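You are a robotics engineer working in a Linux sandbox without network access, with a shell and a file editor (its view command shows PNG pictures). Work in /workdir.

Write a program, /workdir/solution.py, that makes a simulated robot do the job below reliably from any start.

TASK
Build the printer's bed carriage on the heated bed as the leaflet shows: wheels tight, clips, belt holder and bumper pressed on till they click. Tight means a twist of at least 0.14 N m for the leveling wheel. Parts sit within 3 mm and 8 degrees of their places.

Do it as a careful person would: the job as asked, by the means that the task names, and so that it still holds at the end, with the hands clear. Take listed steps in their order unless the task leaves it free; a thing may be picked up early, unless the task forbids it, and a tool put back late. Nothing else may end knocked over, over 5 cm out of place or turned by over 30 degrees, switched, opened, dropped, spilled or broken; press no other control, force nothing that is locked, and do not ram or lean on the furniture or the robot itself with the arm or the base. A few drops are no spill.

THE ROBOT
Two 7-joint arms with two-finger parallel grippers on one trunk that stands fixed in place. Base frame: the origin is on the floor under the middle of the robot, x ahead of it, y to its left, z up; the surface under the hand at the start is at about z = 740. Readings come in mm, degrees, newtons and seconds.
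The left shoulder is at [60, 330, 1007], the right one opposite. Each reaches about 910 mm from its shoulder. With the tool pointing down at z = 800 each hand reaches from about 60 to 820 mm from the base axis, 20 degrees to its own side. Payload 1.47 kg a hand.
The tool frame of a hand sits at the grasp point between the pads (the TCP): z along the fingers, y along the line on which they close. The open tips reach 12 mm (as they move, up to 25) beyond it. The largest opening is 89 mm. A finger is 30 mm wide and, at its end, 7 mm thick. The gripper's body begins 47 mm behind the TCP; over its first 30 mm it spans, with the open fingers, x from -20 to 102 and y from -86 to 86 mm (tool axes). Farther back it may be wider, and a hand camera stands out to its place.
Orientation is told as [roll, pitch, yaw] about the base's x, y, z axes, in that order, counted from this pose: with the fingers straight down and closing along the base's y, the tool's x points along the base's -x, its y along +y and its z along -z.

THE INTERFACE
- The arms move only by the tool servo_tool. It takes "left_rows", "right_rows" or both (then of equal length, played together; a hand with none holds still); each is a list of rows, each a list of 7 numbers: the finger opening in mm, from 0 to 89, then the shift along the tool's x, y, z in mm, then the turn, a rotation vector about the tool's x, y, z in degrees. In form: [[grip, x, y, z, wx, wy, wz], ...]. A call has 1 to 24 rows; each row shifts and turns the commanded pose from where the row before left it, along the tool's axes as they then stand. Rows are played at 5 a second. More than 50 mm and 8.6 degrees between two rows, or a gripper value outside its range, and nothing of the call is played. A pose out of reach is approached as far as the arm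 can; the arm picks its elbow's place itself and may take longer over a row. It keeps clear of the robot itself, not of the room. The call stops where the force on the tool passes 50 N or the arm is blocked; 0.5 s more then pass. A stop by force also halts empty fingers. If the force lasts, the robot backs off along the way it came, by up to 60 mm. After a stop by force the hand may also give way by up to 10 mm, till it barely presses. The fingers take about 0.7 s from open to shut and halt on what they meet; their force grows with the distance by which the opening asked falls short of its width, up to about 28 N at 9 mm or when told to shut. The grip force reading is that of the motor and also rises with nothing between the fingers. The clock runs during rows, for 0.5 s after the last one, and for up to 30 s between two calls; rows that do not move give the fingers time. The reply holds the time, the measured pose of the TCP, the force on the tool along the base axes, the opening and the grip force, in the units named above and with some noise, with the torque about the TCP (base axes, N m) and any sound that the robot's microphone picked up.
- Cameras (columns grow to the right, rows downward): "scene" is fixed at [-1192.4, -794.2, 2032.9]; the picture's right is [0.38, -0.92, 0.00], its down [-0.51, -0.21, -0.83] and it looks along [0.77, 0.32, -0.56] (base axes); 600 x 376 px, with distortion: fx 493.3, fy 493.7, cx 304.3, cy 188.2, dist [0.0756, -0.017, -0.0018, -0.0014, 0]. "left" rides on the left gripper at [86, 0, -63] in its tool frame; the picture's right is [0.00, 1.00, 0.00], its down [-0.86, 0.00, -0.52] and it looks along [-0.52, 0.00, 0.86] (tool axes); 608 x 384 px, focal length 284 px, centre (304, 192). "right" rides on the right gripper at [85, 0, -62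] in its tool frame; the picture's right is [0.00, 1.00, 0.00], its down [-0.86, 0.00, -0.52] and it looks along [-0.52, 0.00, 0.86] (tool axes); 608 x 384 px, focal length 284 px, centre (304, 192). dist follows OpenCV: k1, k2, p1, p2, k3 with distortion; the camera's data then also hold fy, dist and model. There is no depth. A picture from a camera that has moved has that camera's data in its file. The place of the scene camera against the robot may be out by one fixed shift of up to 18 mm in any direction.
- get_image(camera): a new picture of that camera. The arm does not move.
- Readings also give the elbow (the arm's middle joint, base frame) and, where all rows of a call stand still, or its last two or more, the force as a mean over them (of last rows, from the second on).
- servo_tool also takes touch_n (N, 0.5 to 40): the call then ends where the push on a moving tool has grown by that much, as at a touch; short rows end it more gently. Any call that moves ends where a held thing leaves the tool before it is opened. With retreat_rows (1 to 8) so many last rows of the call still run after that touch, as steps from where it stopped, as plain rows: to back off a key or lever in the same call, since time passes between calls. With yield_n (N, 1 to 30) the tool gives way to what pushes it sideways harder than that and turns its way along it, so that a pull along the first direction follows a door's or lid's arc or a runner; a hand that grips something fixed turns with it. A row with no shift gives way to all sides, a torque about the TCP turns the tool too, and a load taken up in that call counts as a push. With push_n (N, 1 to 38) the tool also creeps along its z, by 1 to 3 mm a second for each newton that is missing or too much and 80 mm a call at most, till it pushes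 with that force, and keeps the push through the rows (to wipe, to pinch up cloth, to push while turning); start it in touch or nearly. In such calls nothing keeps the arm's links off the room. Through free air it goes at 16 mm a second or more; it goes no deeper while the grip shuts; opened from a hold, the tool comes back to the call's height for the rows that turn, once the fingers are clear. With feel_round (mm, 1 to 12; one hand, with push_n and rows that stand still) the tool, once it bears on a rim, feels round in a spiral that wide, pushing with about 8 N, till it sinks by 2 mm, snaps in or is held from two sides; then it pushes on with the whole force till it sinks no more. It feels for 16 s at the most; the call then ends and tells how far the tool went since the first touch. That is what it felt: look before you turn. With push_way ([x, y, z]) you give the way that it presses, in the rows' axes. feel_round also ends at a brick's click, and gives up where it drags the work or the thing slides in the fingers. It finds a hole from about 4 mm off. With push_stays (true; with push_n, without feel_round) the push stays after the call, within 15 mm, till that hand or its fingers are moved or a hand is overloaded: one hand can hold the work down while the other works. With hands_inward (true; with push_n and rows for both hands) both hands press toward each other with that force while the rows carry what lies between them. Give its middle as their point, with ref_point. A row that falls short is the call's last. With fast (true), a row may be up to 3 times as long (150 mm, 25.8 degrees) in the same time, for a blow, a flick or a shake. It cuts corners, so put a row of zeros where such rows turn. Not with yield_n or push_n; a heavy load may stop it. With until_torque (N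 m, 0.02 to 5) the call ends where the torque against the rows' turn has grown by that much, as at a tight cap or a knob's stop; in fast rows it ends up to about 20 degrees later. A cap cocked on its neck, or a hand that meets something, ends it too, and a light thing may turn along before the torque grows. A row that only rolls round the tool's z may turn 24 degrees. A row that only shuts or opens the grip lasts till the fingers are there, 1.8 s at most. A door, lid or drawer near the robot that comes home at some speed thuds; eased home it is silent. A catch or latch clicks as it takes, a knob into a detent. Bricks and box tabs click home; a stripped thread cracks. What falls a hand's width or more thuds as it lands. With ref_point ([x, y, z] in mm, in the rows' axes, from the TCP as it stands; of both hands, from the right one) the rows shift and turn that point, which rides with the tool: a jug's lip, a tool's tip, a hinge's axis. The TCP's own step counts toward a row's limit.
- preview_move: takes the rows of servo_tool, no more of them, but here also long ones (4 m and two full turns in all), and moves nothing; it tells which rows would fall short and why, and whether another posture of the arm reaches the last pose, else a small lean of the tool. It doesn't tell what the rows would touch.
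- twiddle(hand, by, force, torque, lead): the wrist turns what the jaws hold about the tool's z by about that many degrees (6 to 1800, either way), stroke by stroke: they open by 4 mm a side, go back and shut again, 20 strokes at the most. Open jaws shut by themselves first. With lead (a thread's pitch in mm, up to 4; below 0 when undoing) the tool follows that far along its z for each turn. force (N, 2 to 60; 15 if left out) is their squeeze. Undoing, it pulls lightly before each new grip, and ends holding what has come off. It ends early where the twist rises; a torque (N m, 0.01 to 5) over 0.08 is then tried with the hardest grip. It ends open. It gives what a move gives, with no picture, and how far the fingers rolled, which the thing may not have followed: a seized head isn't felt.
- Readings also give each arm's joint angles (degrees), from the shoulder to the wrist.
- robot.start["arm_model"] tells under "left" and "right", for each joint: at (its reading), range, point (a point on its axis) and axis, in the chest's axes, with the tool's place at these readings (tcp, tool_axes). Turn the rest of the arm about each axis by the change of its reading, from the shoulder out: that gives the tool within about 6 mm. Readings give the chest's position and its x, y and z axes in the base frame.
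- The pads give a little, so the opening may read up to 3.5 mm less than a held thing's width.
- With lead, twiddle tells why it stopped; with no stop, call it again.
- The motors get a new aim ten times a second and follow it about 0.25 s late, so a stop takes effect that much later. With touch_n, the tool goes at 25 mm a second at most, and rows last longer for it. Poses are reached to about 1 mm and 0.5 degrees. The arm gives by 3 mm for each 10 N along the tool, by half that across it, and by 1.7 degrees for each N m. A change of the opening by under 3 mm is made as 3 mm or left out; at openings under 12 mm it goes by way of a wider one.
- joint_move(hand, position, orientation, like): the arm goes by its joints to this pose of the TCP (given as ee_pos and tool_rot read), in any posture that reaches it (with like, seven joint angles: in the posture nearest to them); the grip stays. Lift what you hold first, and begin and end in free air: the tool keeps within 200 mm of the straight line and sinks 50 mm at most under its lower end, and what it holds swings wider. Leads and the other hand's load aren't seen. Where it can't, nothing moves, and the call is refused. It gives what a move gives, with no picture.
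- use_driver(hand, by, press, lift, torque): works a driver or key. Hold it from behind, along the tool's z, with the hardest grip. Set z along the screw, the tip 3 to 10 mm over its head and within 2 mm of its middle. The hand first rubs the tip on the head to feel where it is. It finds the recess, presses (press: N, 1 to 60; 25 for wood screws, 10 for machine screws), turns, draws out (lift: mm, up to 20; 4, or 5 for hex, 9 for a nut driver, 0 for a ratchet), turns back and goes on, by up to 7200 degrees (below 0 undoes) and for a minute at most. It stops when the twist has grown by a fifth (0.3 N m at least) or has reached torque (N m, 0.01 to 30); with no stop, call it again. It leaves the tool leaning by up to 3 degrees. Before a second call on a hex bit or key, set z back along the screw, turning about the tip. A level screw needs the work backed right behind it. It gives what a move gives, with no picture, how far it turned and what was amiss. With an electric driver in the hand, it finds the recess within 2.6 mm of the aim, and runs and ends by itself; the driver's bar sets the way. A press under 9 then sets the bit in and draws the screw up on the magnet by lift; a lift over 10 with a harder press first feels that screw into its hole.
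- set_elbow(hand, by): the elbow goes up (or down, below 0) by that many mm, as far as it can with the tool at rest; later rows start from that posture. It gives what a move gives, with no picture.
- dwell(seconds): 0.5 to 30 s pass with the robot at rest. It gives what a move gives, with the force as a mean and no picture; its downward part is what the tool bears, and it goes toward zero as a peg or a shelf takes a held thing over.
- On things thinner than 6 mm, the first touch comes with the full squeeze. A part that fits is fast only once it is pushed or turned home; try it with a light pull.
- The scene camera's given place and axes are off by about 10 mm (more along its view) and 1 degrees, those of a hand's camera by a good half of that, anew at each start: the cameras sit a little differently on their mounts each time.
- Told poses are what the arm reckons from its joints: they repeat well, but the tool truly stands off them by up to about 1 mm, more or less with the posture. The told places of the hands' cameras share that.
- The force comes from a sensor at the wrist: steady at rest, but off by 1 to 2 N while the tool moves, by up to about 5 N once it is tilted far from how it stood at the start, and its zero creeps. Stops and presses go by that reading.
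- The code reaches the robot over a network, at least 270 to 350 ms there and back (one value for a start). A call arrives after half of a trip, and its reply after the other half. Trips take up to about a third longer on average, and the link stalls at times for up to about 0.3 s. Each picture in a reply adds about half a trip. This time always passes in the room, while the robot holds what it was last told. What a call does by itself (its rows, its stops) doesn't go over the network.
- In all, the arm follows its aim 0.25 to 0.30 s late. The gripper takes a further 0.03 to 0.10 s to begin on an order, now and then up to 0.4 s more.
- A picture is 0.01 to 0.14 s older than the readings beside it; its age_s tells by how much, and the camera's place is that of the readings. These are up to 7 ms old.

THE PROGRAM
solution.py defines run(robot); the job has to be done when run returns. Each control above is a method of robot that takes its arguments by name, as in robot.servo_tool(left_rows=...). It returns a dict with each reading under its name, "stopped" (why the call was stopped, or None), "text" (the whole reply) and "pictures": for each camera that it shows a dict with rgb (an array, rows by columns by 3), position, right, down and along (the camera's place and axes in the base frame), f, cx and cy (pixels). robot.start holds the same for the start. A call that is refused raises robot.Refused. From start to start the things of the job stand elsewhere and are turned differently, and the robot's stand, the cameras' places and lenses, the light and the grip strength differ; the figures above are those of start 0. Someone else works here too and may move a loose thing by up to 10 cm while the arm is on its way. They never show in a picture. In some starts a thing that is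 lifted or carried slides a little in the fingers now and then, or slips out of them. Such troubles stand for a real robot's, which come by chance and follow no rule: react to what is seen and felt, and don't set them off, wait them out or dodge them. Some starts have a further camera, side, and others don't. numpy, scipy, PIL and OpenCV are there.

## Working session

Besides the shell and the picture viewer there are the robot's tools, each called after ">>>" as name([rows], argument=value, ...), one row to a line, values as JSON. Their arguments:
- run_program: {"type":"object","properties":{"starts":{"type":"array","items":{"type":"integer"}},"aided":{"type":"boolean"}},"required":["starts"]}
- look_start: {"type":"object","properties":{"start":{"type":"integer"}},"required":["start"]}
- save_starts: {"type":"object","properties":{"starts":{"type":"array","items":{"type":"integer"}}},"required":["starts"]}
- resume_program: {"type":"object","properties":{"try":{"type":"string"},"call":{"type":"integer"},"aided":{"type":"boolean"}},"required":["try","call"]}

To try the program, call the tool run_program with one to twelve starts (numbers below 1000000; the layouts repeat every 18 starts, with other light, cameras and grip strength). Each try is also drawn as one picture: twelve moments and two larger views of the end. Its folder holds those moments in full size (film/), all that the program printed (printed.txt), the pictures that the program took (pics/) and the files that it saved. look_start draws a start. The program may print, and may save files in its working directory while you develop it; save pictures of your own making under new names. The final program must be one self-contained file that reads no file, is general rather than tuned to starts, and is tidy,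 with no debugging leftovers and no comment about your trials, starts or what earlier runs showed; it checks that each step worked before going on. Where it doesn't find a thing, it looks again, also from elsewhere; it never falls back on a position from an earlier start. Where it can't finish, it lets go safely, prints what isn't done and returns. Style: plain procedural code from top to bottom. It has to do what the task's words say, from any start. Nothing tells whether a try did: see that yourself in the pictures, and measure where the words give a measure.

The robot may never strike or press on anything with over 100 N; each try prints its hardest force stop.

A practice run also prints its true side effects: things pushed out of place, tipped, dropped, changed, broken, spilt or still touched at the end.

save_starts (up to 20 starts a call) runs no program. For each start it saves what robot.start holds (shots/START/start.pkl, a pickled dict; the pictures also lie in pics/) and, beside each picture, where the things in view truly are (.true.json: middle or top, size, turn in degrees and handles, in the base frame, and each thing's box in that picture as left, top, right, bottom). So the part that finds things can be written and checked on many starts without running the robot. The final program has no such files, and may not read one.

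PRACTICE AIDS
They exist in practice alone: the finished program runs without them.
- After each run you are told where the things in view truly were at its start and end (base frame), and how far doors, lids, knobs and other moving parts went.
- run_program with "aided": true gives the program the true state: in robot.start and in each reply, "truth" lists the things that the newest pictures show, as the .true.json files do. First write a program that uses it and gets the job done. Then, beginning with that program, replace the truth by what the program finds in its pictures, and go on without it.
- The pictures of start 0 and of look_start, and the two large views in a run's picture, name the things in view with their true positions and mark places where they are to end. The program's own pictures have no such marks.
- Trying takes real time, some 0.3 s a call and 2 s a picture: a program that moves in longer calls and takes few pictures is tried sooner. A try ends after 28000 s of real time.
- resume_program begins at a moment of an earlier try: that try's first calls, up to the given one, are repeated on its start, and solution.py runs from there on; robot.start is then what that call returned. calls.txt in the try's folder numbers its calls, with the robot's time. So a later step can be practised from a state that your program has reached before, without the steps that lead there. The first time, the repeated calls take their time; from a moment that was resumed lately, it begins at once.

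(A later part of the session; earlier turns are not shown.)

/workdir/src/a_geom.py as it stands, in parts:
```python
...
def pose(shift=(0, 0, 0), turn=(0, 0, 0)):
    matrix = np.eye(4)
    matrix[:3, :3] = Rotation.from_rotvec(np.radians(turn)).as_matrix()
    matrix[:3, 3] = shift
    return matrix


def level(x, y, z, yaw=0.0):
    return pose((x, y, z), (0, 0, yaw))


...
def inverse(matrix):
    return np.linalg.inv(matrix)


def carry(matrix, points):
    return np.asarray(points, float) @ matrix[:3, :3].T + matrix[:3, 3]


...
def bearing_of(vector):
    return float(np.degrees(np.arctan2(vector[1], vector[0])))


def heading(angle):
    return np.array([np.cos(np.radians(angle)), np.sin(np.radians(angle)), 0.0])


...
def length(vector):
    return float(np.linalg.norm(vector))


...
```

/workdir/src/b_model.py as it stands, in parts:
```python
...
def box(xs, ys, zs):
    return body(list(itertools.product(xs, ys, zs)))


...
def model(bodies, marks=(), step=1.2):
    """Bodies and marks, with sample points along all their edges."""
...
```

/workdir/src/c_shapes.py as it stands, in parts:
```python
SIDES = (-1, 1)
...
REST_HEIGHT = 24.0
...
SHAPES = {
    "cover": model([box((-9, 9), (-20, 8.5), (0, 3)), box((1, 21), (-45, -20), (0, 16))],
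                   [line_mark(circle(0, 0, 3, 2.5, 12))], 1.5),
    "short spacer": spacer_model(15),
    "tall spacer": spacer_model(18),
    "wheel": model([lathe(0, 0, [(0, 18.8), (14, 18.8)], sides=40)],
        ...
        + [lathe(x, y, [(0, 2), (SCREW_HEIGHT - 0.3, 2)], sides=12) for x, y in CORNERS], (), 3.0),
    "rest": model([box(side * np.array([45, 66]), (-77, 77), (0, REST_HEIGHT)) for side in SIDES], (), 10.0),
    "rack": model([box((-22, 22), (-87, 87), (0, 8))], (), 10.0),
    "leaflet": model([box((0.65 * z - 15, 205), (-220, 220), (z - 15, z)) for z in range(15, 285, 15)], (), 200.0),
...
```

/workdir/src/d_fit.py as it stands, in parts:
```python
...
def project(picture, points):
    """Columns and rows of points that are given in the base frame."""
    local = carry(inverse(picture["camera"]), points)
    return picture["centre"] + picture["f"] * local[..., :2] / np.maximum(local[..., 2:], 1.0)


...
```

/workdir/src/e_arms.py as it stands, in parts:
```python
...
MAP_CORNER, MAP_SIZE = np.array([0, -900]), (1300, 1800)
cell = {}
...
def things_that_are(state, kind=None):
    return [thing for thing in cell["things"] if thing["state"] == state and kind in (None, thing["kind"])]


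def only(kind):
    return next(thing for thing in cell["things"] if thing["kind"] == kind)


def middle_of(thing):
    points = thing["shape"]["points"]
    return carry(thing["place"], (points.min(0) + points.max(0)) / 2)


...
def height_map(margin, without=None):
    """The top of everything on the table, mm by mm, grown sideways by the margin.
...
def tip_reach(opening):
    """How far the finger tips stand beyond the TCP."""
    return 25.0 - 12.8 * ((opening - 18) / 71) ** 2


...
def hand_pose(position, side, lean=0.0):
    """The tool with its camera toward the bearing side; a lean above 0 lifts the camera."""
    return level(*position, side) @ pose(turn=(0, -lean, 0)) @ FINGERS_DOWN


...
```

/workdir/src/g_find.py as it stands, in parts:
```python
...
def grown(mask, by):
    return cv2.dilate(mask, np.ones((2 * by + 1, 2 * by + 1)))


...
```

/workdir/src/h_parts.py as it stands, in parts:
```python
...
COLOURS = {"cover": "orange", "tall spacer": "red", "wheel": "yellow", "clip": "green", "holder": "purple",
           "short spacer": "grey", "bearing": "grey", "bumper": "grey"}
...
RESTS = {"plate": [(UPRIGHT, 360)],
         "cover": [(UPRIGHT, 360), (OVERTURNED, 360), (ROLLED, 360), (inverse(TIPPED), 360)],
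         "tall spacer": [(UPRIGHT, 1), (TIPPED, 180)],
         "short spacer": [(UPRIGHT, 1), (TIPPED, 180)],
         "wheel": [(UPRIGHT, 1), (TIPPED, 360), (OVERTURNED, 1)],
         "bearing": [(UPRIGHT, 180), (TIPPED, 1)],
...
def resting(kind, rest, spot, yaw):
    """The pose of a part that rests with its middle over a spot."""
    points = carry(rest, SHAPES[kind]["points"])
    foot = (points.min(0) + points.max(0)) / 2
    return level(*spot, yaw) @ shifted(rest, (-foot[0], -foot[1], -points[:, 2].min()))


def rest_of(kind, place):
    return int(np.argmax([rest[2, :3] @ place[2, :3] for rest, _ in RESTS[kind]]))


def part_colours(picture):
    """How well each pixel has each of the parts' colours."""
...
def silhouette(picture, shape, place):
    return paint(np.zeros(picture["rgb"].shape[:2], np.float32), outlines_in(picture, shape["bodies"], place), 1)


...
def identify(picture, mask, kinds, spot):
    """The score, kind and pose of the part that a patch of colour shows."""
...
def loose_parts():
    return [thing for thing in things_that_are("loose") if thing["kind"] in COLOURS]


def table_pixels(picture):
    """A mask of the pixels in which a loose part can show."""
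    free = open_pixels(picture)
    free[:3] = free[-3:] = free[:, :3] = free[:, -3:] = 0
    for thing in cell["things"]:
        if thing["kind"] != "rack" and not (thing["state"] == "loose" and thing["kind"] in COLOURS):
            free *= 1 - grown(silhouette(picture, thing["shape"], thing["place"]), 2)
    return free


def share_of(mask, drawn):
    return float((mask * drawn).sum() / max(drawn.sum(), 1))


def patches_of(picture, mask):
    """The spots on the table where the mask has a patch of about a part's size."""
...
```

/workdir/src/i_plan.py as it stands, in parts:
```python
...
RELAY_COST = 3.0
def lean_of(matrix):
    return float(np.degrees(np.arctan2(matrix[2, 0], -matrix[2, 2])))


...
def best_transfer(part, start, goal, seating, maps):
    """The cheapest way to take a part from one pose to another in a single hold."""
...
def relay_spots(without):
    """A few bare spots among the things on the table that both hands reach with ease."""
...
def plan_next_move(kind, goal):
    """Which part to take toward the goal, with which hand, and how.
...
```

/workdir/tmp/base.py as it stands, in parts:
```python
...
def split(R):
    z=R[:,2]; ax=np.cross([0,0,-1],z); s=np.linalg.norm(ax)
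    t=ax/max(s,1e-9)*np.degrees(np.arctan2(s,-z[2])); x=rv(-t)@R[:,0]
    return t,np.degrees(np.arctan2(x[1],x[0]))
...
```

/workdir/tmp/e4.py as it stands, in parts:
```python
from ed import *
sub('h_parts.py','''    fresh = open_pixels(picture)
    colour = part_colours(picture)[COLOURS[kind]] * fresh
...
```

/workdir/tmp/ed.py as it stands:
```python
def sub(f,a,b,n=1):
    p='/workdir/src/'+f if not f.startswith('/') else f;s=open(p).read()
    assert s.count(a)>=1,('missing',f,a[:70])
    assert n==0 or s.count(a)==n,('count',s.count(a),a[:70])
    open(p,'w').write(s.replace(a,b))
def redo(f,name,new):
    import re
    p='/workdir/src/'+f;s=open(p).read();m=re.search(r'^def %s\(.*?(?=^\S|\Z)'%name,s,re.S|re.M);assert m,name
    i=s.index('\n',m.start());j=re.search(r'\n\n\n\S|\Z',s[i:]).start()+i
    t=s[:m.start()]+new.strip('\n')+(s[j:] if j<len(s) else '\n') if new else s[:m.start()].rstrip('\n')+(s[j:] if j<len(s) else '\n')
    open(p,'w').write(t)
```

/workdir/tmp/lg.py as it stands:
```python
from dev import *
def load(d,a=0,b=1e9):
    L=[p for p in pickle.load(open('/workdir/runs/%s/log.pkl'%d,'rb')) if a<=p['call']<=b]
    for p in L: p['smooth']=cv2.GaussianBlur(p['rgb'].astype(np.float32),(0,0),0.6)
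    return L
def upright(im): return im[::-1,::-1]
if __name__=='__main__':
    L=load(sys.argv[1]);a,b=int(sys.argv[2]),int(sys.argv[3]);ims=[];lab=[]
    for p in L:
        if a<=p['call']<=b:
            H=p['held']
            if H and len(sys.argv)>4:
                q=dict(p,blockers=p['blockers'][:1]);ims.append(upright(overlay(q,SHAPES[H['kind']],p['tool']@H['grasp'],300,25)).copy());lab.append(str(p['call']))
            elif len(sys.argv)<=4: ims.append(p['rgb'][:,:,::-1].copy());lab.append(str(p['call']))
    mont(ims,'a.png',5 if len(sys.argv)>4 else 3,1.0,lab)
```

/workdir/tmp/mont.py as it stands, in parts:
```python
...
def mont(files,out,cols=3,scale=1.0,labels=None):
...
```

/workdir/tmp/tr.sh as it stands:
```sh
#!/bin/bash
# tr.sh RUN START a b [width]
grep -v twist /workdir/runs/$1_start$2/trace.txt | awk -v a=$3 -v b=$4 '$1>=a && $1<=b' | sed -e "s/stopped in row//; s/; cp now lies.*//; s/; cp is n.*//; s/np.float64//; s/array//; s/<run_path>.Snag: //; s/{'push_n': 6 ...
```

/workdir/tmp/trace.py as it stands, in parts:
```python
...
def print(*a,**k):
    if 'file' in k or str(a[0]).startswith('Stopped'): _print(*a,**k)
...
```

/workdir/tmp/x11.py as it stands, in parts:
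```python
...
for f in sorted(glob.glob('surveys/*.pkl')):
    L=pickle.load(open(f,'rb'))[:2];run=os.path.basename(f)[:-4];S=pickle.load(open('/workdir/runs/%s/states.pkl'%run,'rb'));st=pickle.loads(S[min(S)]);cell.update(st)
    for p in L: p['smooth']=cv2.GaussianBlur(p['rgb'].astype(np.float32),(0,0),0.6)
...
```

View /workdir/tmp/a.png

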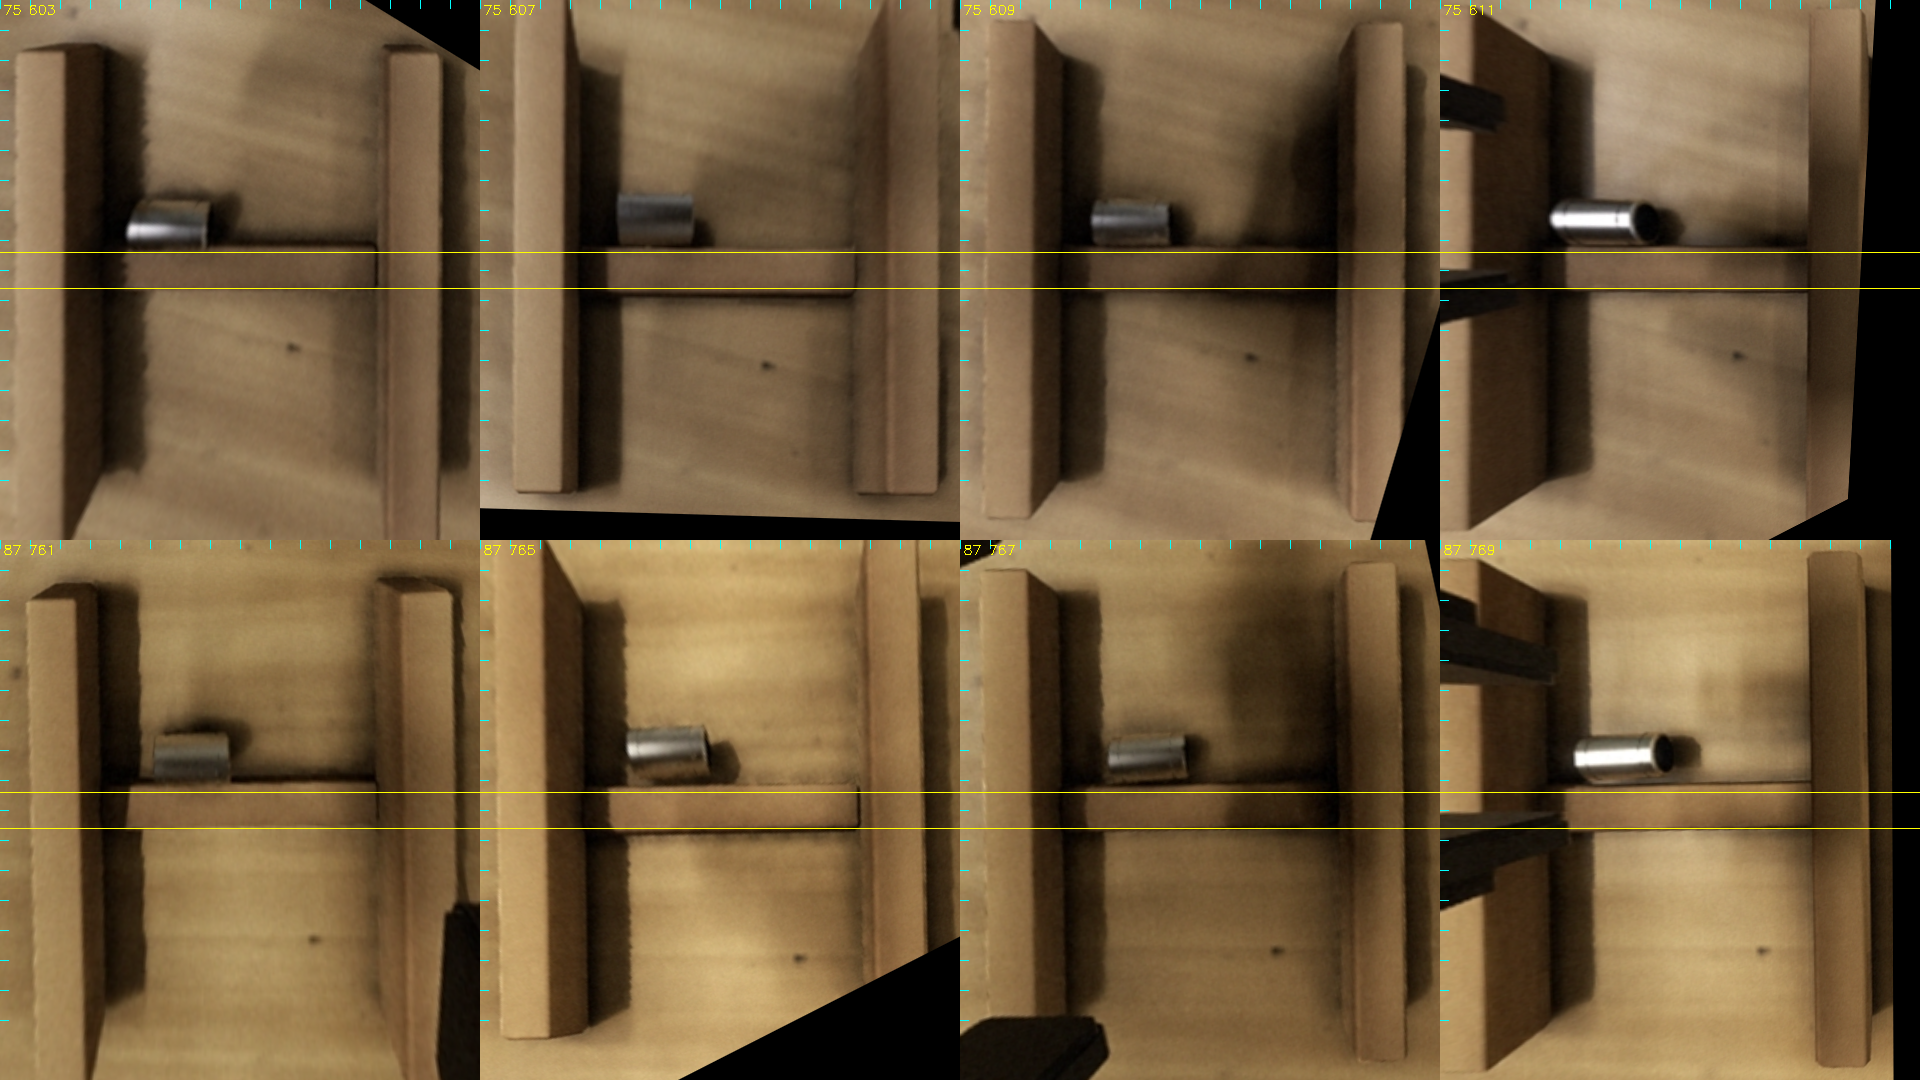

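```bash
cd /workdir && cat tmp/ed.py; tmp/tr.sh 035 83 565 1130 170 | grep -v "^ *[0-9]* *[0-9]* *>" | head -90
```

```text
def sub(f,a,b,n=1):
    p='/workdir/src/'+f if not f.startswith('/') else f;s=open(p).read()
    assert s.count(a)>=1,('missing',f,a[:70])
    assert n==0 or s.count(a)==n,('count',s.count(a),a[:70])
    open(p,'w').write(s.replace(a,b))
def redo(f,name,new):
    import re
    p='/workdir/src/'+f;s=open(p).read();m=re.search(r'^def %s\(.*?(?=^\S|\Z)'%name,s,re.S|re.M);assert m,name
    i=s.index('\n',m.start());j=re.search(r'\n\n\n\S|\Z',s[i:]).start()+i
    t=s[:m.start()]+new.strip('\n')+(s[j:] if j<len(s) else '\n') if new else s[:m.start()].rstrip('\n')+(s[j:] if j<len(s) else '\n')
    open(p,'w').write(t)
 566 1188 enter True [-0.5 -0.1 3.1]
 570 1193 measure wheel (([-0.2, -0.8, 1.8]), (-0.0)) TRUE g wheel [0.8 1.7 1.2] y128.0 t0
 570 1193 == bearing [34.3 42. ]
 570 1193 plan right seat [ 577.6 -172.9 740. ] [626.3 90. 773. ] lean 10/10 cost 1.7
 572 1197 measure bearing (([ 0.3, -5.6, 0. ]), (-0.5)) TRUE bearing [-0.9 5.5 -0.5] y99.0 t0
 577 1206 held w 24.0
 580 1211 DROP bearing [31.7 23.9 81. ]
 581 1213 RECOVER dropped
 600 1245 stray bearing 0.18 [-119.3 -49.8 7.2] 0 flat TRUE spacer [ 34.8 -35. 1.8] y25.0 t0
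 613 1288 exam bearing 0.15 [-119.2 -48.8 9.1] 0 flat TRUE spacer [ 34.7 -36. -0.1] y25.0 t0
 621 1307 exam bearing 0.10 [ -43.6 -114.8 2.7] 0 askew TRUE spacer [-40.9 30. 6.3] y25.0 t0
 634 1337 exam bearing 0.12 [-114.1 7.5 2.7] 0 flat TRUE g wheel [30.6 78.7 29.3] y128.0 t0
 647 1367 exam bearing 0.14 [ 45.7 -115.1 1.7] 0 askew TRUE spacer [39.8 30.3 7.3] y-109.0 t0
 728 1547 plan right seat [ 667.9 -290.1 740. ] [626.3 90. 773. ] lean -10/-10 cost 3.1
 735 1562 measure bearing (([ 0.1, -0.6, -0. ]), (0.4)) TRUE bearing [ 0. 0.7 -0.5] y40.0 t0
 741 1571 held w 24.0
 744 1577 measure plate (([-0.4, 0.8, 0. ]), (0.2)) TRUE e plate [ 0.8 -0.1 0.2] y-90.0 t0
 744 1577 kept bearing [ 0.4 -0.6 0.6] yaw 0 tilt 0 0 w 24.0
 750 1587 enter True [-0.2 -0.6 -0.2]
 754 1592 measure bearing (([-0.7, -0.6, -0.7]), (-0.0)) TRUE bearing [ 0.9 -0.3 0.2] y-90.0 t3
 754 1592 == bearing [ 0. -42.]
 754 1592 plan right seat [ 431.5 -315.5 740. ] [590.9 7.1 773. ] lean 0/0 cost 1.3
 756 1597 measure bearing (([-0.2, -0.4, -0. ]), (-0.7)) TRUE bearing [ 0.7 -0. -0.5] y172.0 t0
 761 1606 held w 24.0
 764 1613 DROP bearing [ -33.3 -108.9 75. ]
 765 1614 RECOVER dropped
 784 1650 stray bearing 0.20 [-119.1 -49.8 7.5] 0 flat TRUE spacer [ 34.6 -35. 1.5] y25.0 t0
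 797 1693 exam bearing 0.15 [-119.1 -52.6 10.2] 0 flat TRUE spacer [ 34.6 -32.2 -1.1] y25.0 t0
 805 1712 exam bearing 0.12 [-51.9 -95.5 7.5] 0 flat TRUE spacer [-32.6 10.7 1.5] y25.0 t0
 818 1741 exam bearing 0.10 [-104.7 45.1 29.6] 0 flat TRUE g wheel [21.2 41.1 2.4] y128.0 t0
 831 1772 exam bearing 0.13 [ 1.8 -119.2 7.8] 0 flat TRUE bearing [-39.3 -19.6 -8.8] y-121.0 t85
 927 1972 stray bearing 0.23 [ -96.2 -103.1 6.8] 0 flat TRUE spacer [11.7 18.3 2.2] y25.0 t0
 935 2000 exam bearing 0.14 [ -95.2 -100.6 5.5] 0 flat TRUE spacer [10.7 15.8 3.5] y25.0 t0
 943 2019 exam bearing 0.09 [-53.5 -70.7 8.8] 0 flat TRUE spacer [-31. -14.1 0.2] y25.0 t0
 951 2038 exam bearing 0.17 [-119. -48.6 9.4] 0 flat TRUE spacer [ 34.6 -36.2 -0.4] y25.0 t0
 959 2056 exam bearing 0.08 [ 32.7 -64. 29.4] 0 flat TRUE g wheel [ 52.8 -20.8 -0.4] y-75.0 t0
 967 2075 exam bearing 0.38 [ -38.2 -138.9 -1.3] 0 flat TRUE bearing [0.7 0.1 0.4] y-121.0 t85
 967 2075 plan right RELAY [553.3 -90.1 740.1] [405. -95. 740.] lean -10/-10 cost 7.9
 969 2084 measure bearing (([-0.3, -0.2, -0. ]), (-0.3)) TRUE bearing [1. 0.3 0.4] y-121.0 t85
 976 2094 held w 14.4
 982 2105 kept bearing [0.2 0.7 0.1] yaw 4 tilt 85 85 w 14.4
 993 2127 exam bearing 0.38 [-184.4 -145.1 -1.1] 0 flat TRUE bearing [-0.1 0.3 0.1] y-60.0 t74
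 993 2127 plan left seat [407.1 -96.3 740.4] [590.9 7.1 773. ] lean -0/-0 cost 1.3
1000 2143 measure bearing (([ 0.1, 0.6, -0. ]), (0.5)) TRUE bearing [-0.2 -0.2 0.1] y-60.0 t74
1006 2153 held w 24.0
1009 2157 measure plate (([ 1.3, 0.8, -0. ]), (0.4)) TRUE e plate [-0.5 -0.8 0.3] y-90.0 t0
1009 2157 kept bearing [ 0.8 -0.1 -0. ] yaw 1 tilt 74 74 w 24.0
1014 2166 enter True [-0. -0.4 0.3]
1018 2170 measure bearing (([0.2, 0.7, 0.4]), (-0.0)) TRUE bearing [-0.7 -0.5 -0.9] y-90.0 t80
1018 2170 == bearing [-34.3 42. ]
1028 2186 stray bearing 0.27 [ -43.4 -117.8 8.6] 0 askew TRUE spacer [-41.1 33. 0.4] y25.0 t0
1041 2224 exam bearing 0.16 [ -60.5 -119. 3.4] 0 flat TRUE spacer [-24. 34.2 5.6] y25.0 t0
1049 2244 exam bearing 0.13 [ 50.7 -119.7 3.9] 0 flat TRUE spacer [34.8 34.9 5.1] y-109.0 t0
1062 2272 exam bearing 0.14 [-114.7 -43.6 1.5] 0 askew TRUE spacer [ 30.2 -41.2 7.5] y25.0 t0
1070 2291 exam bearing 0.15 [-118.6 8.8 7.4] 0 flat TRUE g wheel [35.1 77.4 24.6] y128.0 t0
```

```bash
cd /workdir/tmp && python3 - <<'E'
from ed import *
sub('c_shapes.py','''    "rest": model([box(side * np.array([45, 66]), (-77, 77), (0, REST_HEIGHT)) for side in SIDES], (), 10.0),''',
'''    "rest": model([box(side * np.array([45, 66]), (-77, 77), (0, REST_HEIGHT)) for side in SIDES]
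                  + [box((-45, 45), (-8, 8), (0, 6))], (), 10.0),''')
E
cat > y3.py <<'E'
from lg import *
ims=[];lab=[]
L=load('035_start83',581,728)
at=np.array([639,215,747.])
print([(t['kind'],t['place'][:3,3]) for t in L[-1]['things'] if t['kind'] in('bed','rest')])
for p in L:
    u=project(p,at)
    if 0<u[0]<608 and 0<u[1]<384 and carry(inverse(p['camera']),at)[2]>0:
        ims.append(cv2.resize(cv2.getRectSubPix(p['rgb'][:,:,::-1].copy(),(120,120),tuple(u)),(240,240)));lab.append(str(p['call']))
mont(ims,'a.png',7,1.0,lab)
E
python3 y3.py; cat ../src/f_look.py | head -70
```

```text
[('bed', array([591.49,  48.79, 748.99])), ('rest', array([662.5, 317.5, 740. ]))]


# ---------------------------------------------------------------- taking pictures

def take_picture(hand):
    shot = cell["robot"].get_image(camera=hand)["pictures"][hand]
    rgb = np.asarray(shot["rgb"])
    opening = reading(hand, "width")
    fingers = both_sides((-15, 15), (opening / 2, opening / 2 + 14), (-60, tip_reach(opening)))
    return {"rgb": rgb, "smooth": cv2.GaussianBlur(rgb.astype(np.float32), (0, 0), 0.6), "f": shot["f"],
            "centre": np.array([shot["cx"], shot["cy"]]) - 0.5, "hand": hand, "tool": tool(hand),
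            "camera": tool(hand) @ cell["mount"][hand], "blockers": [(fingers, tool(hand))]}


def told_mount(hand):
    shot = cell["robot"].start["pictures"][hand]
    camera = pose(shot["position"])
    camera[:3, :3] = Rotation.from_matrix(np.array([shot["right"], shot["down"], shot["along"]]).T).as_matrix()
    return inverse(tool(hand)) @ camera


def viewpoint(hand, target, distance, side, lean):
    """The tool's pose from which its camera looks straight at the target."""
    turned = hand_pose((0, 0, 0), side, lean)
    return shifted(turned, np.asarray(target) - carry(turned @ cell["mount"][hand], (0, 0, distance)))


def nearer_hand(position):
    return "left" if position[1] > 0 else "right"


def look_at(hand, target, distance, twist=0, lean=40):
    """A picture of the target from the free place that is nearest to the one asked for."""
    options = np.array(list(itertools.product(range(-135, 136, 15), range(-10, 61, 10))))
    poses = np.array([viewpoint(hand, target, distance, outward(hand, target) + option[0], option[1])
                      for option in options])
    costs = strain(hand, poses, [WIDE_OPEN], clearance_maps()) + np.abs(options - (twist, lean)) @ (0.05, 0.1)
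    if np.isinf(costs.min()):
        raise Snag("no place to look from")
    travel(hand, poses[costs.argmin()], WIDE_OPEN)
    return take_picture(hand)


def mount_misses(change, mount, bed, sightings):
    """How far the bed's marks fall from where they were seen, with mount and bed changed."""
    mount = mount @ pose(change[:3], change[3:6])
    bed = bed @ level(*change[6:8], 0, change[8])
    misses = [(project(dict(picture, camera=picture["tool"] @ mount), carry(bed, marks)) - pixels).ravel()
              for picture, marks, pixels in sightings]
    return np.concatenate(misses + [change[:3] / 10, change[3:6]])


def calibrate(pictures, mount, bed):
    """The camera's true mount and the bed's pose, from several pictures of the bed."""
    marks = np.array(list(itertools.product((-100, 0, 100), (-100, 0, 100), [0])), float)
    for spread in ((8, 8, 8, 0.5, 0.5, 1), (2, 2, 2, 0.3, 0.3, 0.4), (1, 1, 1, 0.2, 0.2, 0.2)):
        sightings = []
        for picture in pictures:
            picture["camera"] = picture["tool"] @ mount
            place, share = fit([picture], SHAPES["bed"], bed, spread)
            pixels = project(picture, carry(place, marks))
            inside = (np.abs(pixels - picture["centre"]) < picture["centre"] + 30).all(1)
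            if share > 0.4:
                sightings.append((picture, marks[inside], pixels[inside]))
        if len(sightings) < 2:
            raise Snag("the bed is not seen well enough")
        solved = least_squares(mount_misses, np.zeros(9), loss="soft_l1", f_scale=0.5, args=(mount, bed, sightings))
        mount, bed = mount @ pose(solved.x[:3], solved.x[3:6]), bed @ level(*solved.x[6:8], 0, solved.x[8])
    return mount, bed
```

View /workdir/tmp/a.png

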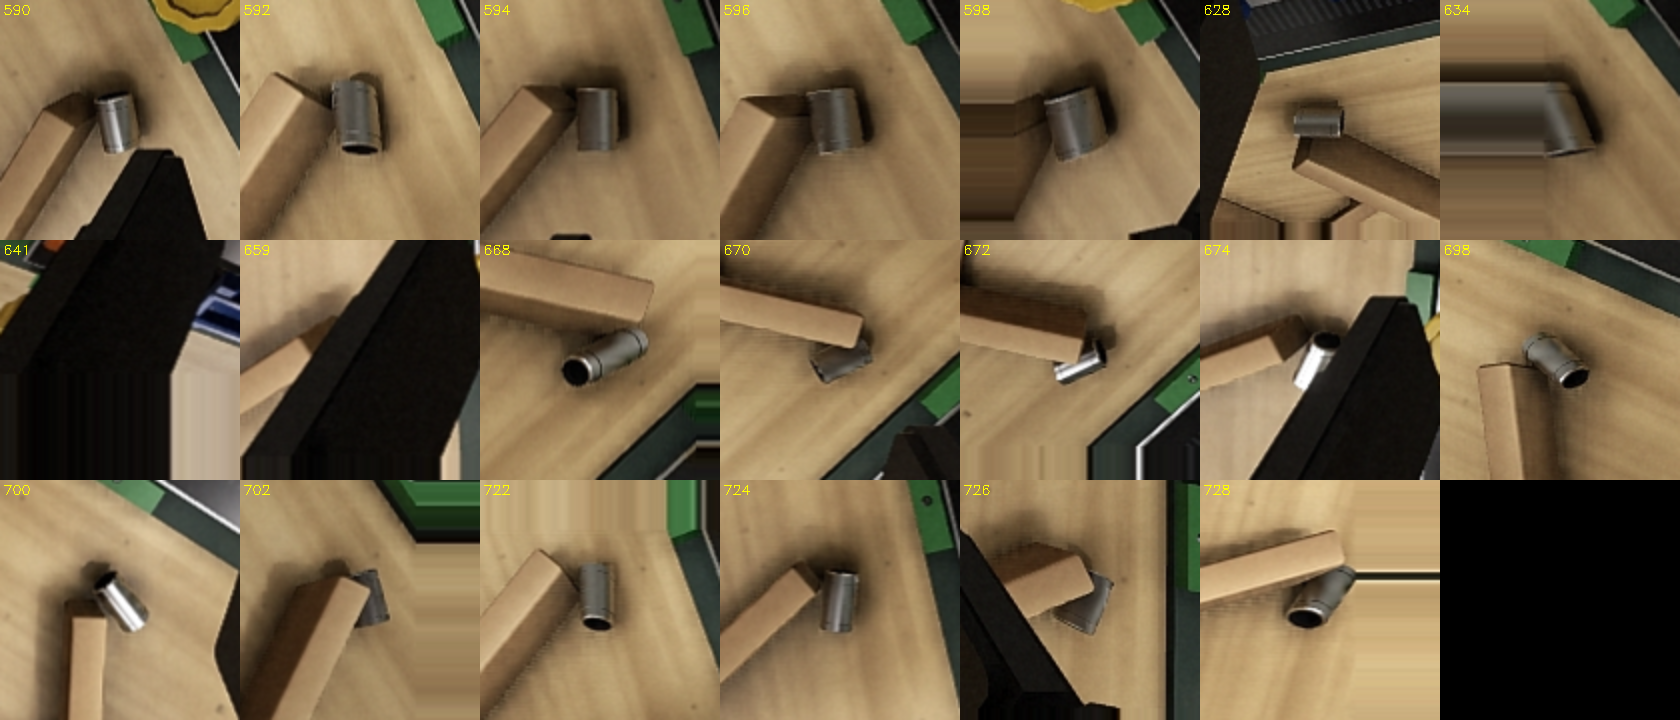

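```bash
cd /workdir/tmp && cat > y4.py <<'E'
from lg import *
import time
def scan(picture,colour,unmask):
    colours=part_colours(picture)
    keep=cell['things']
    if unmask: cell['things']=[t for t in keep if t['kind']!='rest']
    free=table_pixels(picture);cell['things']=keep
    mask = colours[colour].astype(np.float32) * free
    for spot in patches_of(picture, mask):
        score, kind, place = identify(picture, mask, [kind for kind in COLOURS if COLOURS[kind] == colour], spot)
        if kind:
            drawn = silhouette(picture, SHAPES[kind], place)
            ring = (grown(drawn, 9) - grown(drawn, 3)) * free
            yield spot,kind,score,0.5 * (1 - share_of(colours["wood"], ring)),1.5 * (1 - share_of(free, grown(drawn, 1)))
        else: yield spot,None,0,0,0
run=sys.argv[1];a,b=int(sys.argv[2]),int(sys.argv[3])
L=load(run,a,b);S=pickle.load(open('/workdir/runs/%s/states.pkl'%run,'rb'));cell.update(pickle.loads(S[max(c for c in S if c<=a)]))
for p in L:
    cell['things']=[dict(t,shape=SHAPES[t['kind']]) for t in p['things']];bed=only('bed')['place'][:3,3]
    out=[]
    for spot,kind,s,r,f in scan(p,sys.argv[4],True):
        if any(length((middle_of(t)-spot)[:2])<15 for t in loose_parts()): continue
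        out.append('(%d,%d)%s %.2f-%.2f-%.2f=%.2f'%(*(spot-bed)[:2],kind and kind[:3],s,r,f,s-r-f) if kind else '(%d,%d)-'%tuple((spot-bed)[:2]))
    if out: print(p['call'],' '.join(out))
E
python3 y4.py 035_start83 765 970 grey | cut -c1-260
```

```text
769 (-36,-139)bea 1.21-0.00-0.01=1.20
776 (50,168)bea 1.27-0.02-0.00=1.24
778 (47,164)bea 1.16-0.03-0.00=1.13
780 (49,166)bea 1.15-0.04-0.00=1.11
782 (48,168)bea 1.08-0.04-0.00=1.04
850 (-241,-207)bea 0.99-0.20-0.36=0.43
852 (49,165)bea 1.24-0.01-0.00=1.23
854 (47,162)bea 1.04-0.01-0.00=1.03
856 (49,165)bea 1.29-0.06-0.00=1.23
873 (-345,-295)sho 0.86-0.50-0.00=0.37
882 (49,167)bea 1.23-0.03-0.00=1.21
884 (47,166)bea 1.34-0.03-0.00=1.31
886 (44,161)bea 0.98-0.06-0.00=0.93
888 (-338,260)bea 0.93-0.39-0.02=0.51
890 (149,725)- (-44,737)bea 0.87-0.24-0.00=0.63
901 (-238,-277)bea 0.87-0.29-0.27=0.31
906 (49,167)bea 1.32-0.01-0.00=1.31
908 (47,166)bea 1.21-0.01-0.00=1.19
910 (45,161)bum 0.77-0.07-0.13=0.58
919 (-234,-13)bea 0.68-0.18-0.18=0.31
961 (-37,-139)bea 1.16-0.00-0.16=1.00
965 (-37,-139)bea 1.23-0.00-0.00=1.23
967 (-37,-139)bea 1.18-0.00-0.00=1.17
```

```bash
cd /workdir/tmp && python3 - <<'E'
from ed import *
sub('h_parts.py','''        if thing["kind"] != "rack" and not''','''        if thing["kind"] not in ("rack", "rest") and not''')
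E
cat > y5.py <<'E'
from lg import *
import time
def state(run,call):
    L=load(run,call-3,call+12);S=pickle.load(open('/workdir/runs/%s/states.pkl'%run,'rb'));cell.update(pickle.loads(S[max(c for c in S if c<=call)]));cell['held']=None
    p=[q for q in L if q['call']>=call][0];cell['things']=[dict(t,shape=SHAPES.get(t['kind'])) for t in p['things']];return p
def chain(kind,goal):
    for k in range(5):
        t0=time.time()
        try: pl=plan_next_move(kind,goal)
        except Snag as e: print('  ',e,'%.0fs'%(time.time()-t0));break
        print('  ',pl['hand'],'seat' if pl['seating'] else 'relay','rest',rest_of(kind,pl['start']),'->',rest_of(kind,pl['goal']),pl['goal'][:3,3],'w %.1f open %.1f'%(pl['width'],pl['opening']),'cost %.1f lean %.0f/%.0f %.0fs'%(pl['cost'],lean_of(pl['start']@pl['grasp']),lean_of(pl['goal']@pl['grasp']),time.time()-t0))
        pl['part']['place']=pl['goal'];cell['busy']=pl['hand']
        if pl['seating']: break
if __name__=='__main__':
  for run,call in (('035_start74',84),('035_start82',82)):
    p=state(run,call);print(run,p['call'],[(t['kind'],middle_of(t),rest_of(t['kind'],t['place']),bearing_of(t['place'][:3,0])) for t in things_that_are('loose','cover')],[(t['kind'],t['place'][:3,3]) for t in cell['things'] if t['kind'] in('bed','leaflet','plate')])
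    H=height_map(1);c=middle_of(things_that_are('loose','cover')[0]);i,j=np.round(c[:2]-MAP_CORNER).astype(int)
    cv2.imwrite(run+'.png',cv2.resize(np.clip((H[i-100:i+100,j-100:j+100][::-1,::-1]-735)*5,0,255).astype('u1'),None,fx=2,fy=2,interpolation=0))
    chain('cover',only('bed')['place']@level(85,85,0))
  mont([cv2.imread(r+'.png') for r in ('035_start74','035_start82')],'a.png',2,1.0,['74','82'])
E
../tmp/tr.sh 035 74 54 90 170; python3 y5.py
```

```text
 54 134 found [592.9 -51.2 749. ] {}
 54 134 == cover [85. 85.]
 54 134 plan left seat [442.9 186. 740. ] [677.8 33.9 749. ] lean -10/-10 cost 3.4
 56 153 measure cover (([ 0.2, 0.7, -0. ]), (0.8)) TRUE l cover [-0.8 0.1 0. ] y-157.0 t0
 61 162 held w 20.0
 64 170 DROP cover [95.4 55. 71.4]
 65 171 RECOVER dropped
 75 194 exam cover 0.70 [162.2 59.3 -1.7] 1 flat TRUE l cover [-0.1 1. 0.7] y-94.0 t180
 75 194 RECOVER no hand can take the cover
 83 216 exam cover 0.70 [162.3 59.1 -1.5] 1 flat TRUE l cover [-0.2 1.2 0.5] y-94.0 t180
 83 216 RECOVER no hand can take the cover
035_start74 87 [] [('leaflet', array([837.5,  50. , 740. ])), ('bed', array([592.9 , -51.22, 749.  ])), ('plate', array([660., 245., 764.]))]Traceback (most recent call last):
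  File "/workdir/tmp/y5.py", line 17, in <module>
    H=height_map(1);c=middle_of(things_that_are('loose','cover')[0]);i,j=np.round(c[:2]-MAP_CORNER).astype(int)
                                ~~~~~~~~~~~~~~~~~~~~~~~~~~~~~~~~^^^
IndexError: list index out of range
```

View /workdir/tmp/a.png

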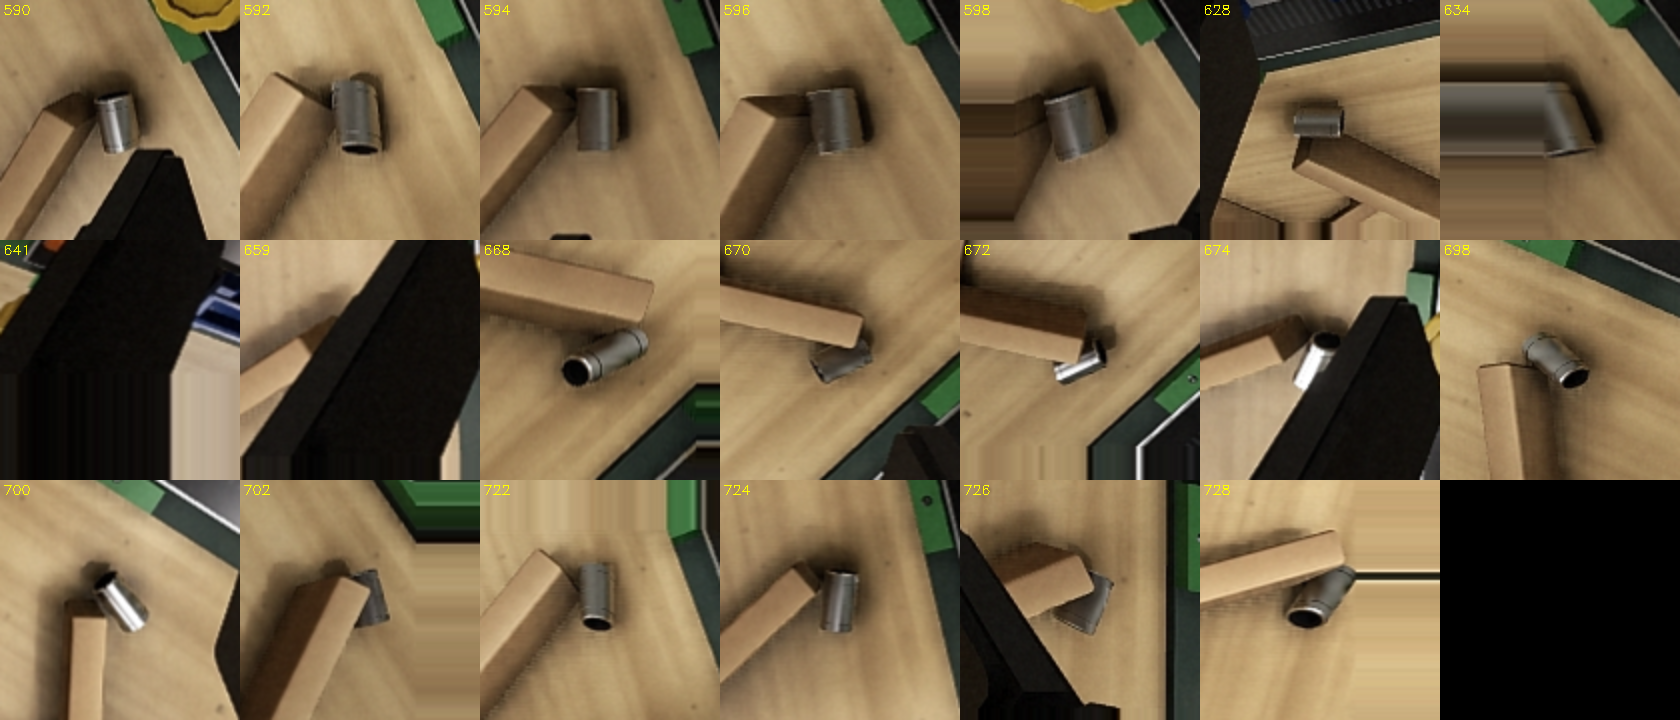

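```bash
cd /workdir/tmp && sed -i "s/p=state(run,call);print/p=state(run,call);note_parts(p);print/" y5.py && python3 y5.py
```

```text
035_start74 87 [('cover', array([754.99,   7.64, 747.99]), 1, 176.19664018884376)] [('leaflet', array([837.5,  50. , 740. ])), ('bed', array([592.9 , -51.22, 749.  ])), ('plate', array([660., 245., 764.]))]
   no hand can take the cover 3s
035_start82 82 [('cover', array([485.3 , 301.61, 747.97]), 0, -49.39173869989297)] [('leaflet', array([637.5,  80. , 740. ])), ('bed', array([491.96, -50.15, 749.  ])), ('plate', array([522.5, 185. , 764. ]))]
   left relay rest 0 -> 0 [453.66 359.58 740.  ] w 28.3 open 33.3 cost 5.9 lean 0/0 2s
   left seat rest 0 -> 0 [576.89  34.92 749.  ] w 20.0 open 33.0 cost 3.8 lean -0/0 0s
```

View /workdir/tmp/a.png

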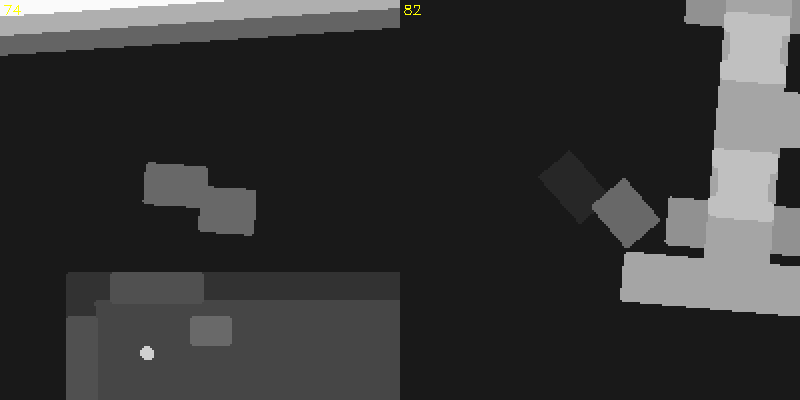

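```bash
cd /workdir/tmp && python3 - <<'E'
from ed import *
redo('i_plan.py','best_relay','''
def best_relay(part, goal, maps):
    """The first leg of the cheapest way to the goal with new holds taken on the table.

    The part is put down the right way up, or else in a way from which it can be, or else just within easier reach.
    """
    kind, best = part["kind"], {"cost": np.inf}
    wanted, present = rest_of(kind, goal), rest_of(kind, part["place"])
    rests = sorted(range(len(RESTS[kind])), key=lambda rest: (rest != wanted, rest == present))
    for rest, spot in itertools.product(rests, relay_spots(part)):
        relays = RELAY_COST * (1 if rest == wanted else 10 if rest == present else 2.5)
        for yaw in range(0, RESTS[kind][rest][1], 30) if relays < best["cost"] else ():
            between = resting(kind, RESTS[kind][rest][0], spot, yaw)
            first = best_transfer(part, part["place"], between, False, maps)
            cost = first["cost"] + relays
            if cost < best["cost"] and (rest == wanted or rest != present):
                onward = goal if rest == wanted else resting(kind, RESTS[kind][wanted][0], spot, yaw)
                cost += best_transfer(part, between, onward, rest == wanted, maps)["cost"]
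            if cost < best["cost"]:
                best = dict(first, cost=cost)
    return best
''')
redo('i_plan.py','pinches','''
def pinches(part):
    """Widths, poses of the tool and costs of all holds from straight above on opposite sides of a part."""
    points, holds = carry(part["place"], part["shape"]["at"]), {}
    for side in range(0, 360, 5):
        frame = hand_pose(middle_of(part), side)
        local = carry(inverse(frame), points)
        depths = np.arange(local[:, 2].min() + 4, local[:, 2].max() - 1.5, 2)
        for aside, depth in itertools.product(range(-30, 31, 3), depths):
            near = local[(np.abs(local[:, 0] - aside) < 16) & (local[:, 2] < depth + 0.5)]
            between = near[np.abs(near[:, 0] - aside) < 13]
            if len(between) > 0.12 * len(local):
                left, right = near[:, 1].min(), near[:, 1].max()
                one, other = (between[np.abs(between[:, 1] - face) < 0.5, 0] for face in (left, right))
                steady = right - left < min(np.ptp(near @ heading(turn)) for turn in (85, 95)) + 0.2
                if steady and len(one) and len(other) and max(one.min(), other.min()) < min(one.max(), other.max()) + 1:
                    hold = frame @ pose((aside, (left + right) / 2, depth - tip_reach(right - left)))
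                    holds.setdefault(round(right - left), []).append((hold, 4 * (1 - len(between) / len(local))))
    for width, each in holds.items():
        yield width, np.array([hold for hold, _ in each]), np.array([cost for _, cost in each]) + width / 10
''')
E
python3 y5.py
```

```text
035_start74 87 [('cover', array([754.99,   7.64, 747.99]), 1, 176.19664018884376)] [('leaflet', array([837.5,  50. , 740. ])), ('bed', array([592.9 , -51.22, 749.  ])), ('plate', array([660., 245., 764.]))]
   right relay rest 1 -> 1 [633.8  133.93 756.  ] w 20.0 open 33.0 cost 33.0 lean 45/45 3s
   left relay rest 1 -> 2 [515.07 128.8  785.  ] w 18.0 open 31.0 cost 14.7 lean -25/65 1s
   left relay rest 2 -> 0 [506.2  133.93 740.  ] w 20.0 open 33.0 cost 8.0 lean -30/60 3s
   left seat rest 0 -> 0 [677.8   33.87 749.  ] w 20.0 open 33.0 cost 2.6 lean 10/10 0s
035_start82 82 [('cover', array([485.3 , 301.61, 747.97]), 0, -49.39173869989297)] [('leaflet', array([637.5,  80. , 740. ])), ('bed', array([491.96, -50.15, 749.  ])), ('plate', array([522.5, 185. , 764. ]))]
   left relay rest 0 -> 2 [425.07 353.8  785.  ] w 20.0 open 33.0 cost 15.4 lean 60/-30 3s
   left relay rest 2 -> 0 [420.68 367.8  740.  ] w 20.0 open 33.0 cost 8.7 lean -30/60 2s
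   left seat rest 0 -> 0 [576.89  34.92 749.  ] w 20.0 open 33.0 cost 3.1 lean 0/0 0s
```

```bash
cd /workdir/tmp && python3 - <<'E'
from ed import *
redo('i_plan.py','best_relay','''
def best_relay(part, goal, maps):
    """The first leg of the cheapest way to the goal with new holds taken on the table.

    The part is put down the right way up, or else in a way from which it can be, or else just within easier reach.
    """
    kind, best = part["kind"], {"cost": np.inf}
    wanted, present = rest_of(kind, goal), rest_of(kind, part["place"])
    others = [rest for rest in range(len(RESTS[kind])) if rest not in (wanted, present)]
    for rest, spot in itertools.product([wanted] + (others + [present]) * (present != wanted), relay_spots(part)):
        relays = RELAY_COST * (1 if rest == wanted else 2.5 if rest in others else 10)
        for yaw in range(0, RESTS[kind][rest][1], 30) if relays < best["cost"] else ():
            between = resting(kind, RESTS[kind][rest][0], spot, yaw)
            first = best_transfer(part, part["place"], between, False, maps)
            cost = first["cost"] + relays
            if cost < best["cost"] and rest in [wanted] + others:
                onward = goal if rest == wanted else resting(kind, RESTS[kind][wanted][0], spot, yaw)
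                cost += best_transfer(part, between, onward, rest == wanted, maps)["cost"]
            if cost < best["cost"]:
                best = dict(first, cost=cost)
    return best
''')
E
python3 y5.py
cat > y6.py <<'E'
from y5 import *
# all recorded strays that needed or lacked a rescue
import re,glob
for run in sorted(glob.glob('/workdir/runs/03[235]_start*')):
    run=run.split('/')[-1];T=open('/workdir/runs/%s/trace.txt'%run).read().split('\n');seen=set()
    for i,l in enumerate(T):
        if 'RESCUE' in l or 'no hand can take' in l:
            prev=[m for m in T[max(0,i-3):i] if ' exam ' in m]
            if not prev: continue
            m=re.match(r' *(\d+) +\d+ exam ([a-z ]+?) (\d\.\d\d) \[(.*?)\]',prev[-1]);call,kind=int(m[1]),m[2];at=np.array(m[4].split(),float)
            key=(kind,tuple(np.round(at/15)))
            if key in seen: continue
            seen.add(key);print(run,call,kind,at,'RESCUE' if 'RESCUE' in l else 'NH',flush=True)
E
python3 y6.py
```

```text
035_start74 87 [('cover', array([754.99,   7.64, 747.99]), 1, 176.19664018884376)] [('leaflet', array([837.5,  50. , 740. ])), ('bed', array([592.9 , -51.22, 749.  ])), ('plate', array([660., 245., 764.]))]
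   right relay rest 1 -> 1 [633.8  133.93 756.  ] w 20.0 open 33.0 cost 33.0 lean 45/45 3s
   left relay rest 1 -> 2 [515.07 128.8  785.  ] w 18.0 open 31.0 cost 14.7 lean -25/65 1s
   left relay rest 2 -> 0 [506.2  133.93 740.  ] w 20.0 open 33.0 cost 8.0 lean -30/60 3s
   left seat rest 0 -> 0 [677.8   33.87 749.  ] w 20.0 open 33.0 cost 2.6 lean 10/10 0s
035_start82 82 [('cover', array([485.3 , 301.61, 747.97]), 0, -49.39173869989297)] [('leaflet', array([637.5,  80. , 740. ])), ('bed', array([491.96, -50.15, 749.  ])), ('plate', array([522.5, 185. , 764. ]))]
   left relay rest 0 -> 0 [453.66 359.58 740.  ] w 18.0 open 23.0 cost 5.1 lean 0/0 2s
   left seat rest 0 -> 0 [576.89  34.92 749.  ] w 20.0 open 33.0 cost 3.8 lean -0/0 0s
035_start72 735 clip [38.2 -8.2 11.4] RESCUE
035_start74 75 cover [162.2  59.3  -1.7] NH
035_start77 110 cover [ 30.7 129.4  -0.8] RESCUE
035_start77 142 cover [  97.5 -179.9   -1.4] RESCUE
035_start77 637 wheel [  41.5 -108.2    3.8] RESCUE
035_start82 80 cover [ -6.7 351.8  -1. ] RESCUE
035_start82 98 cover [ -8.9 353.2  -1.2] RESCUE
035_start85 544 wheel [ 43.8 -90.3   6.3] RESCUE
035_start85 1711 clip [-32.7   3.7  11.2] NH
```

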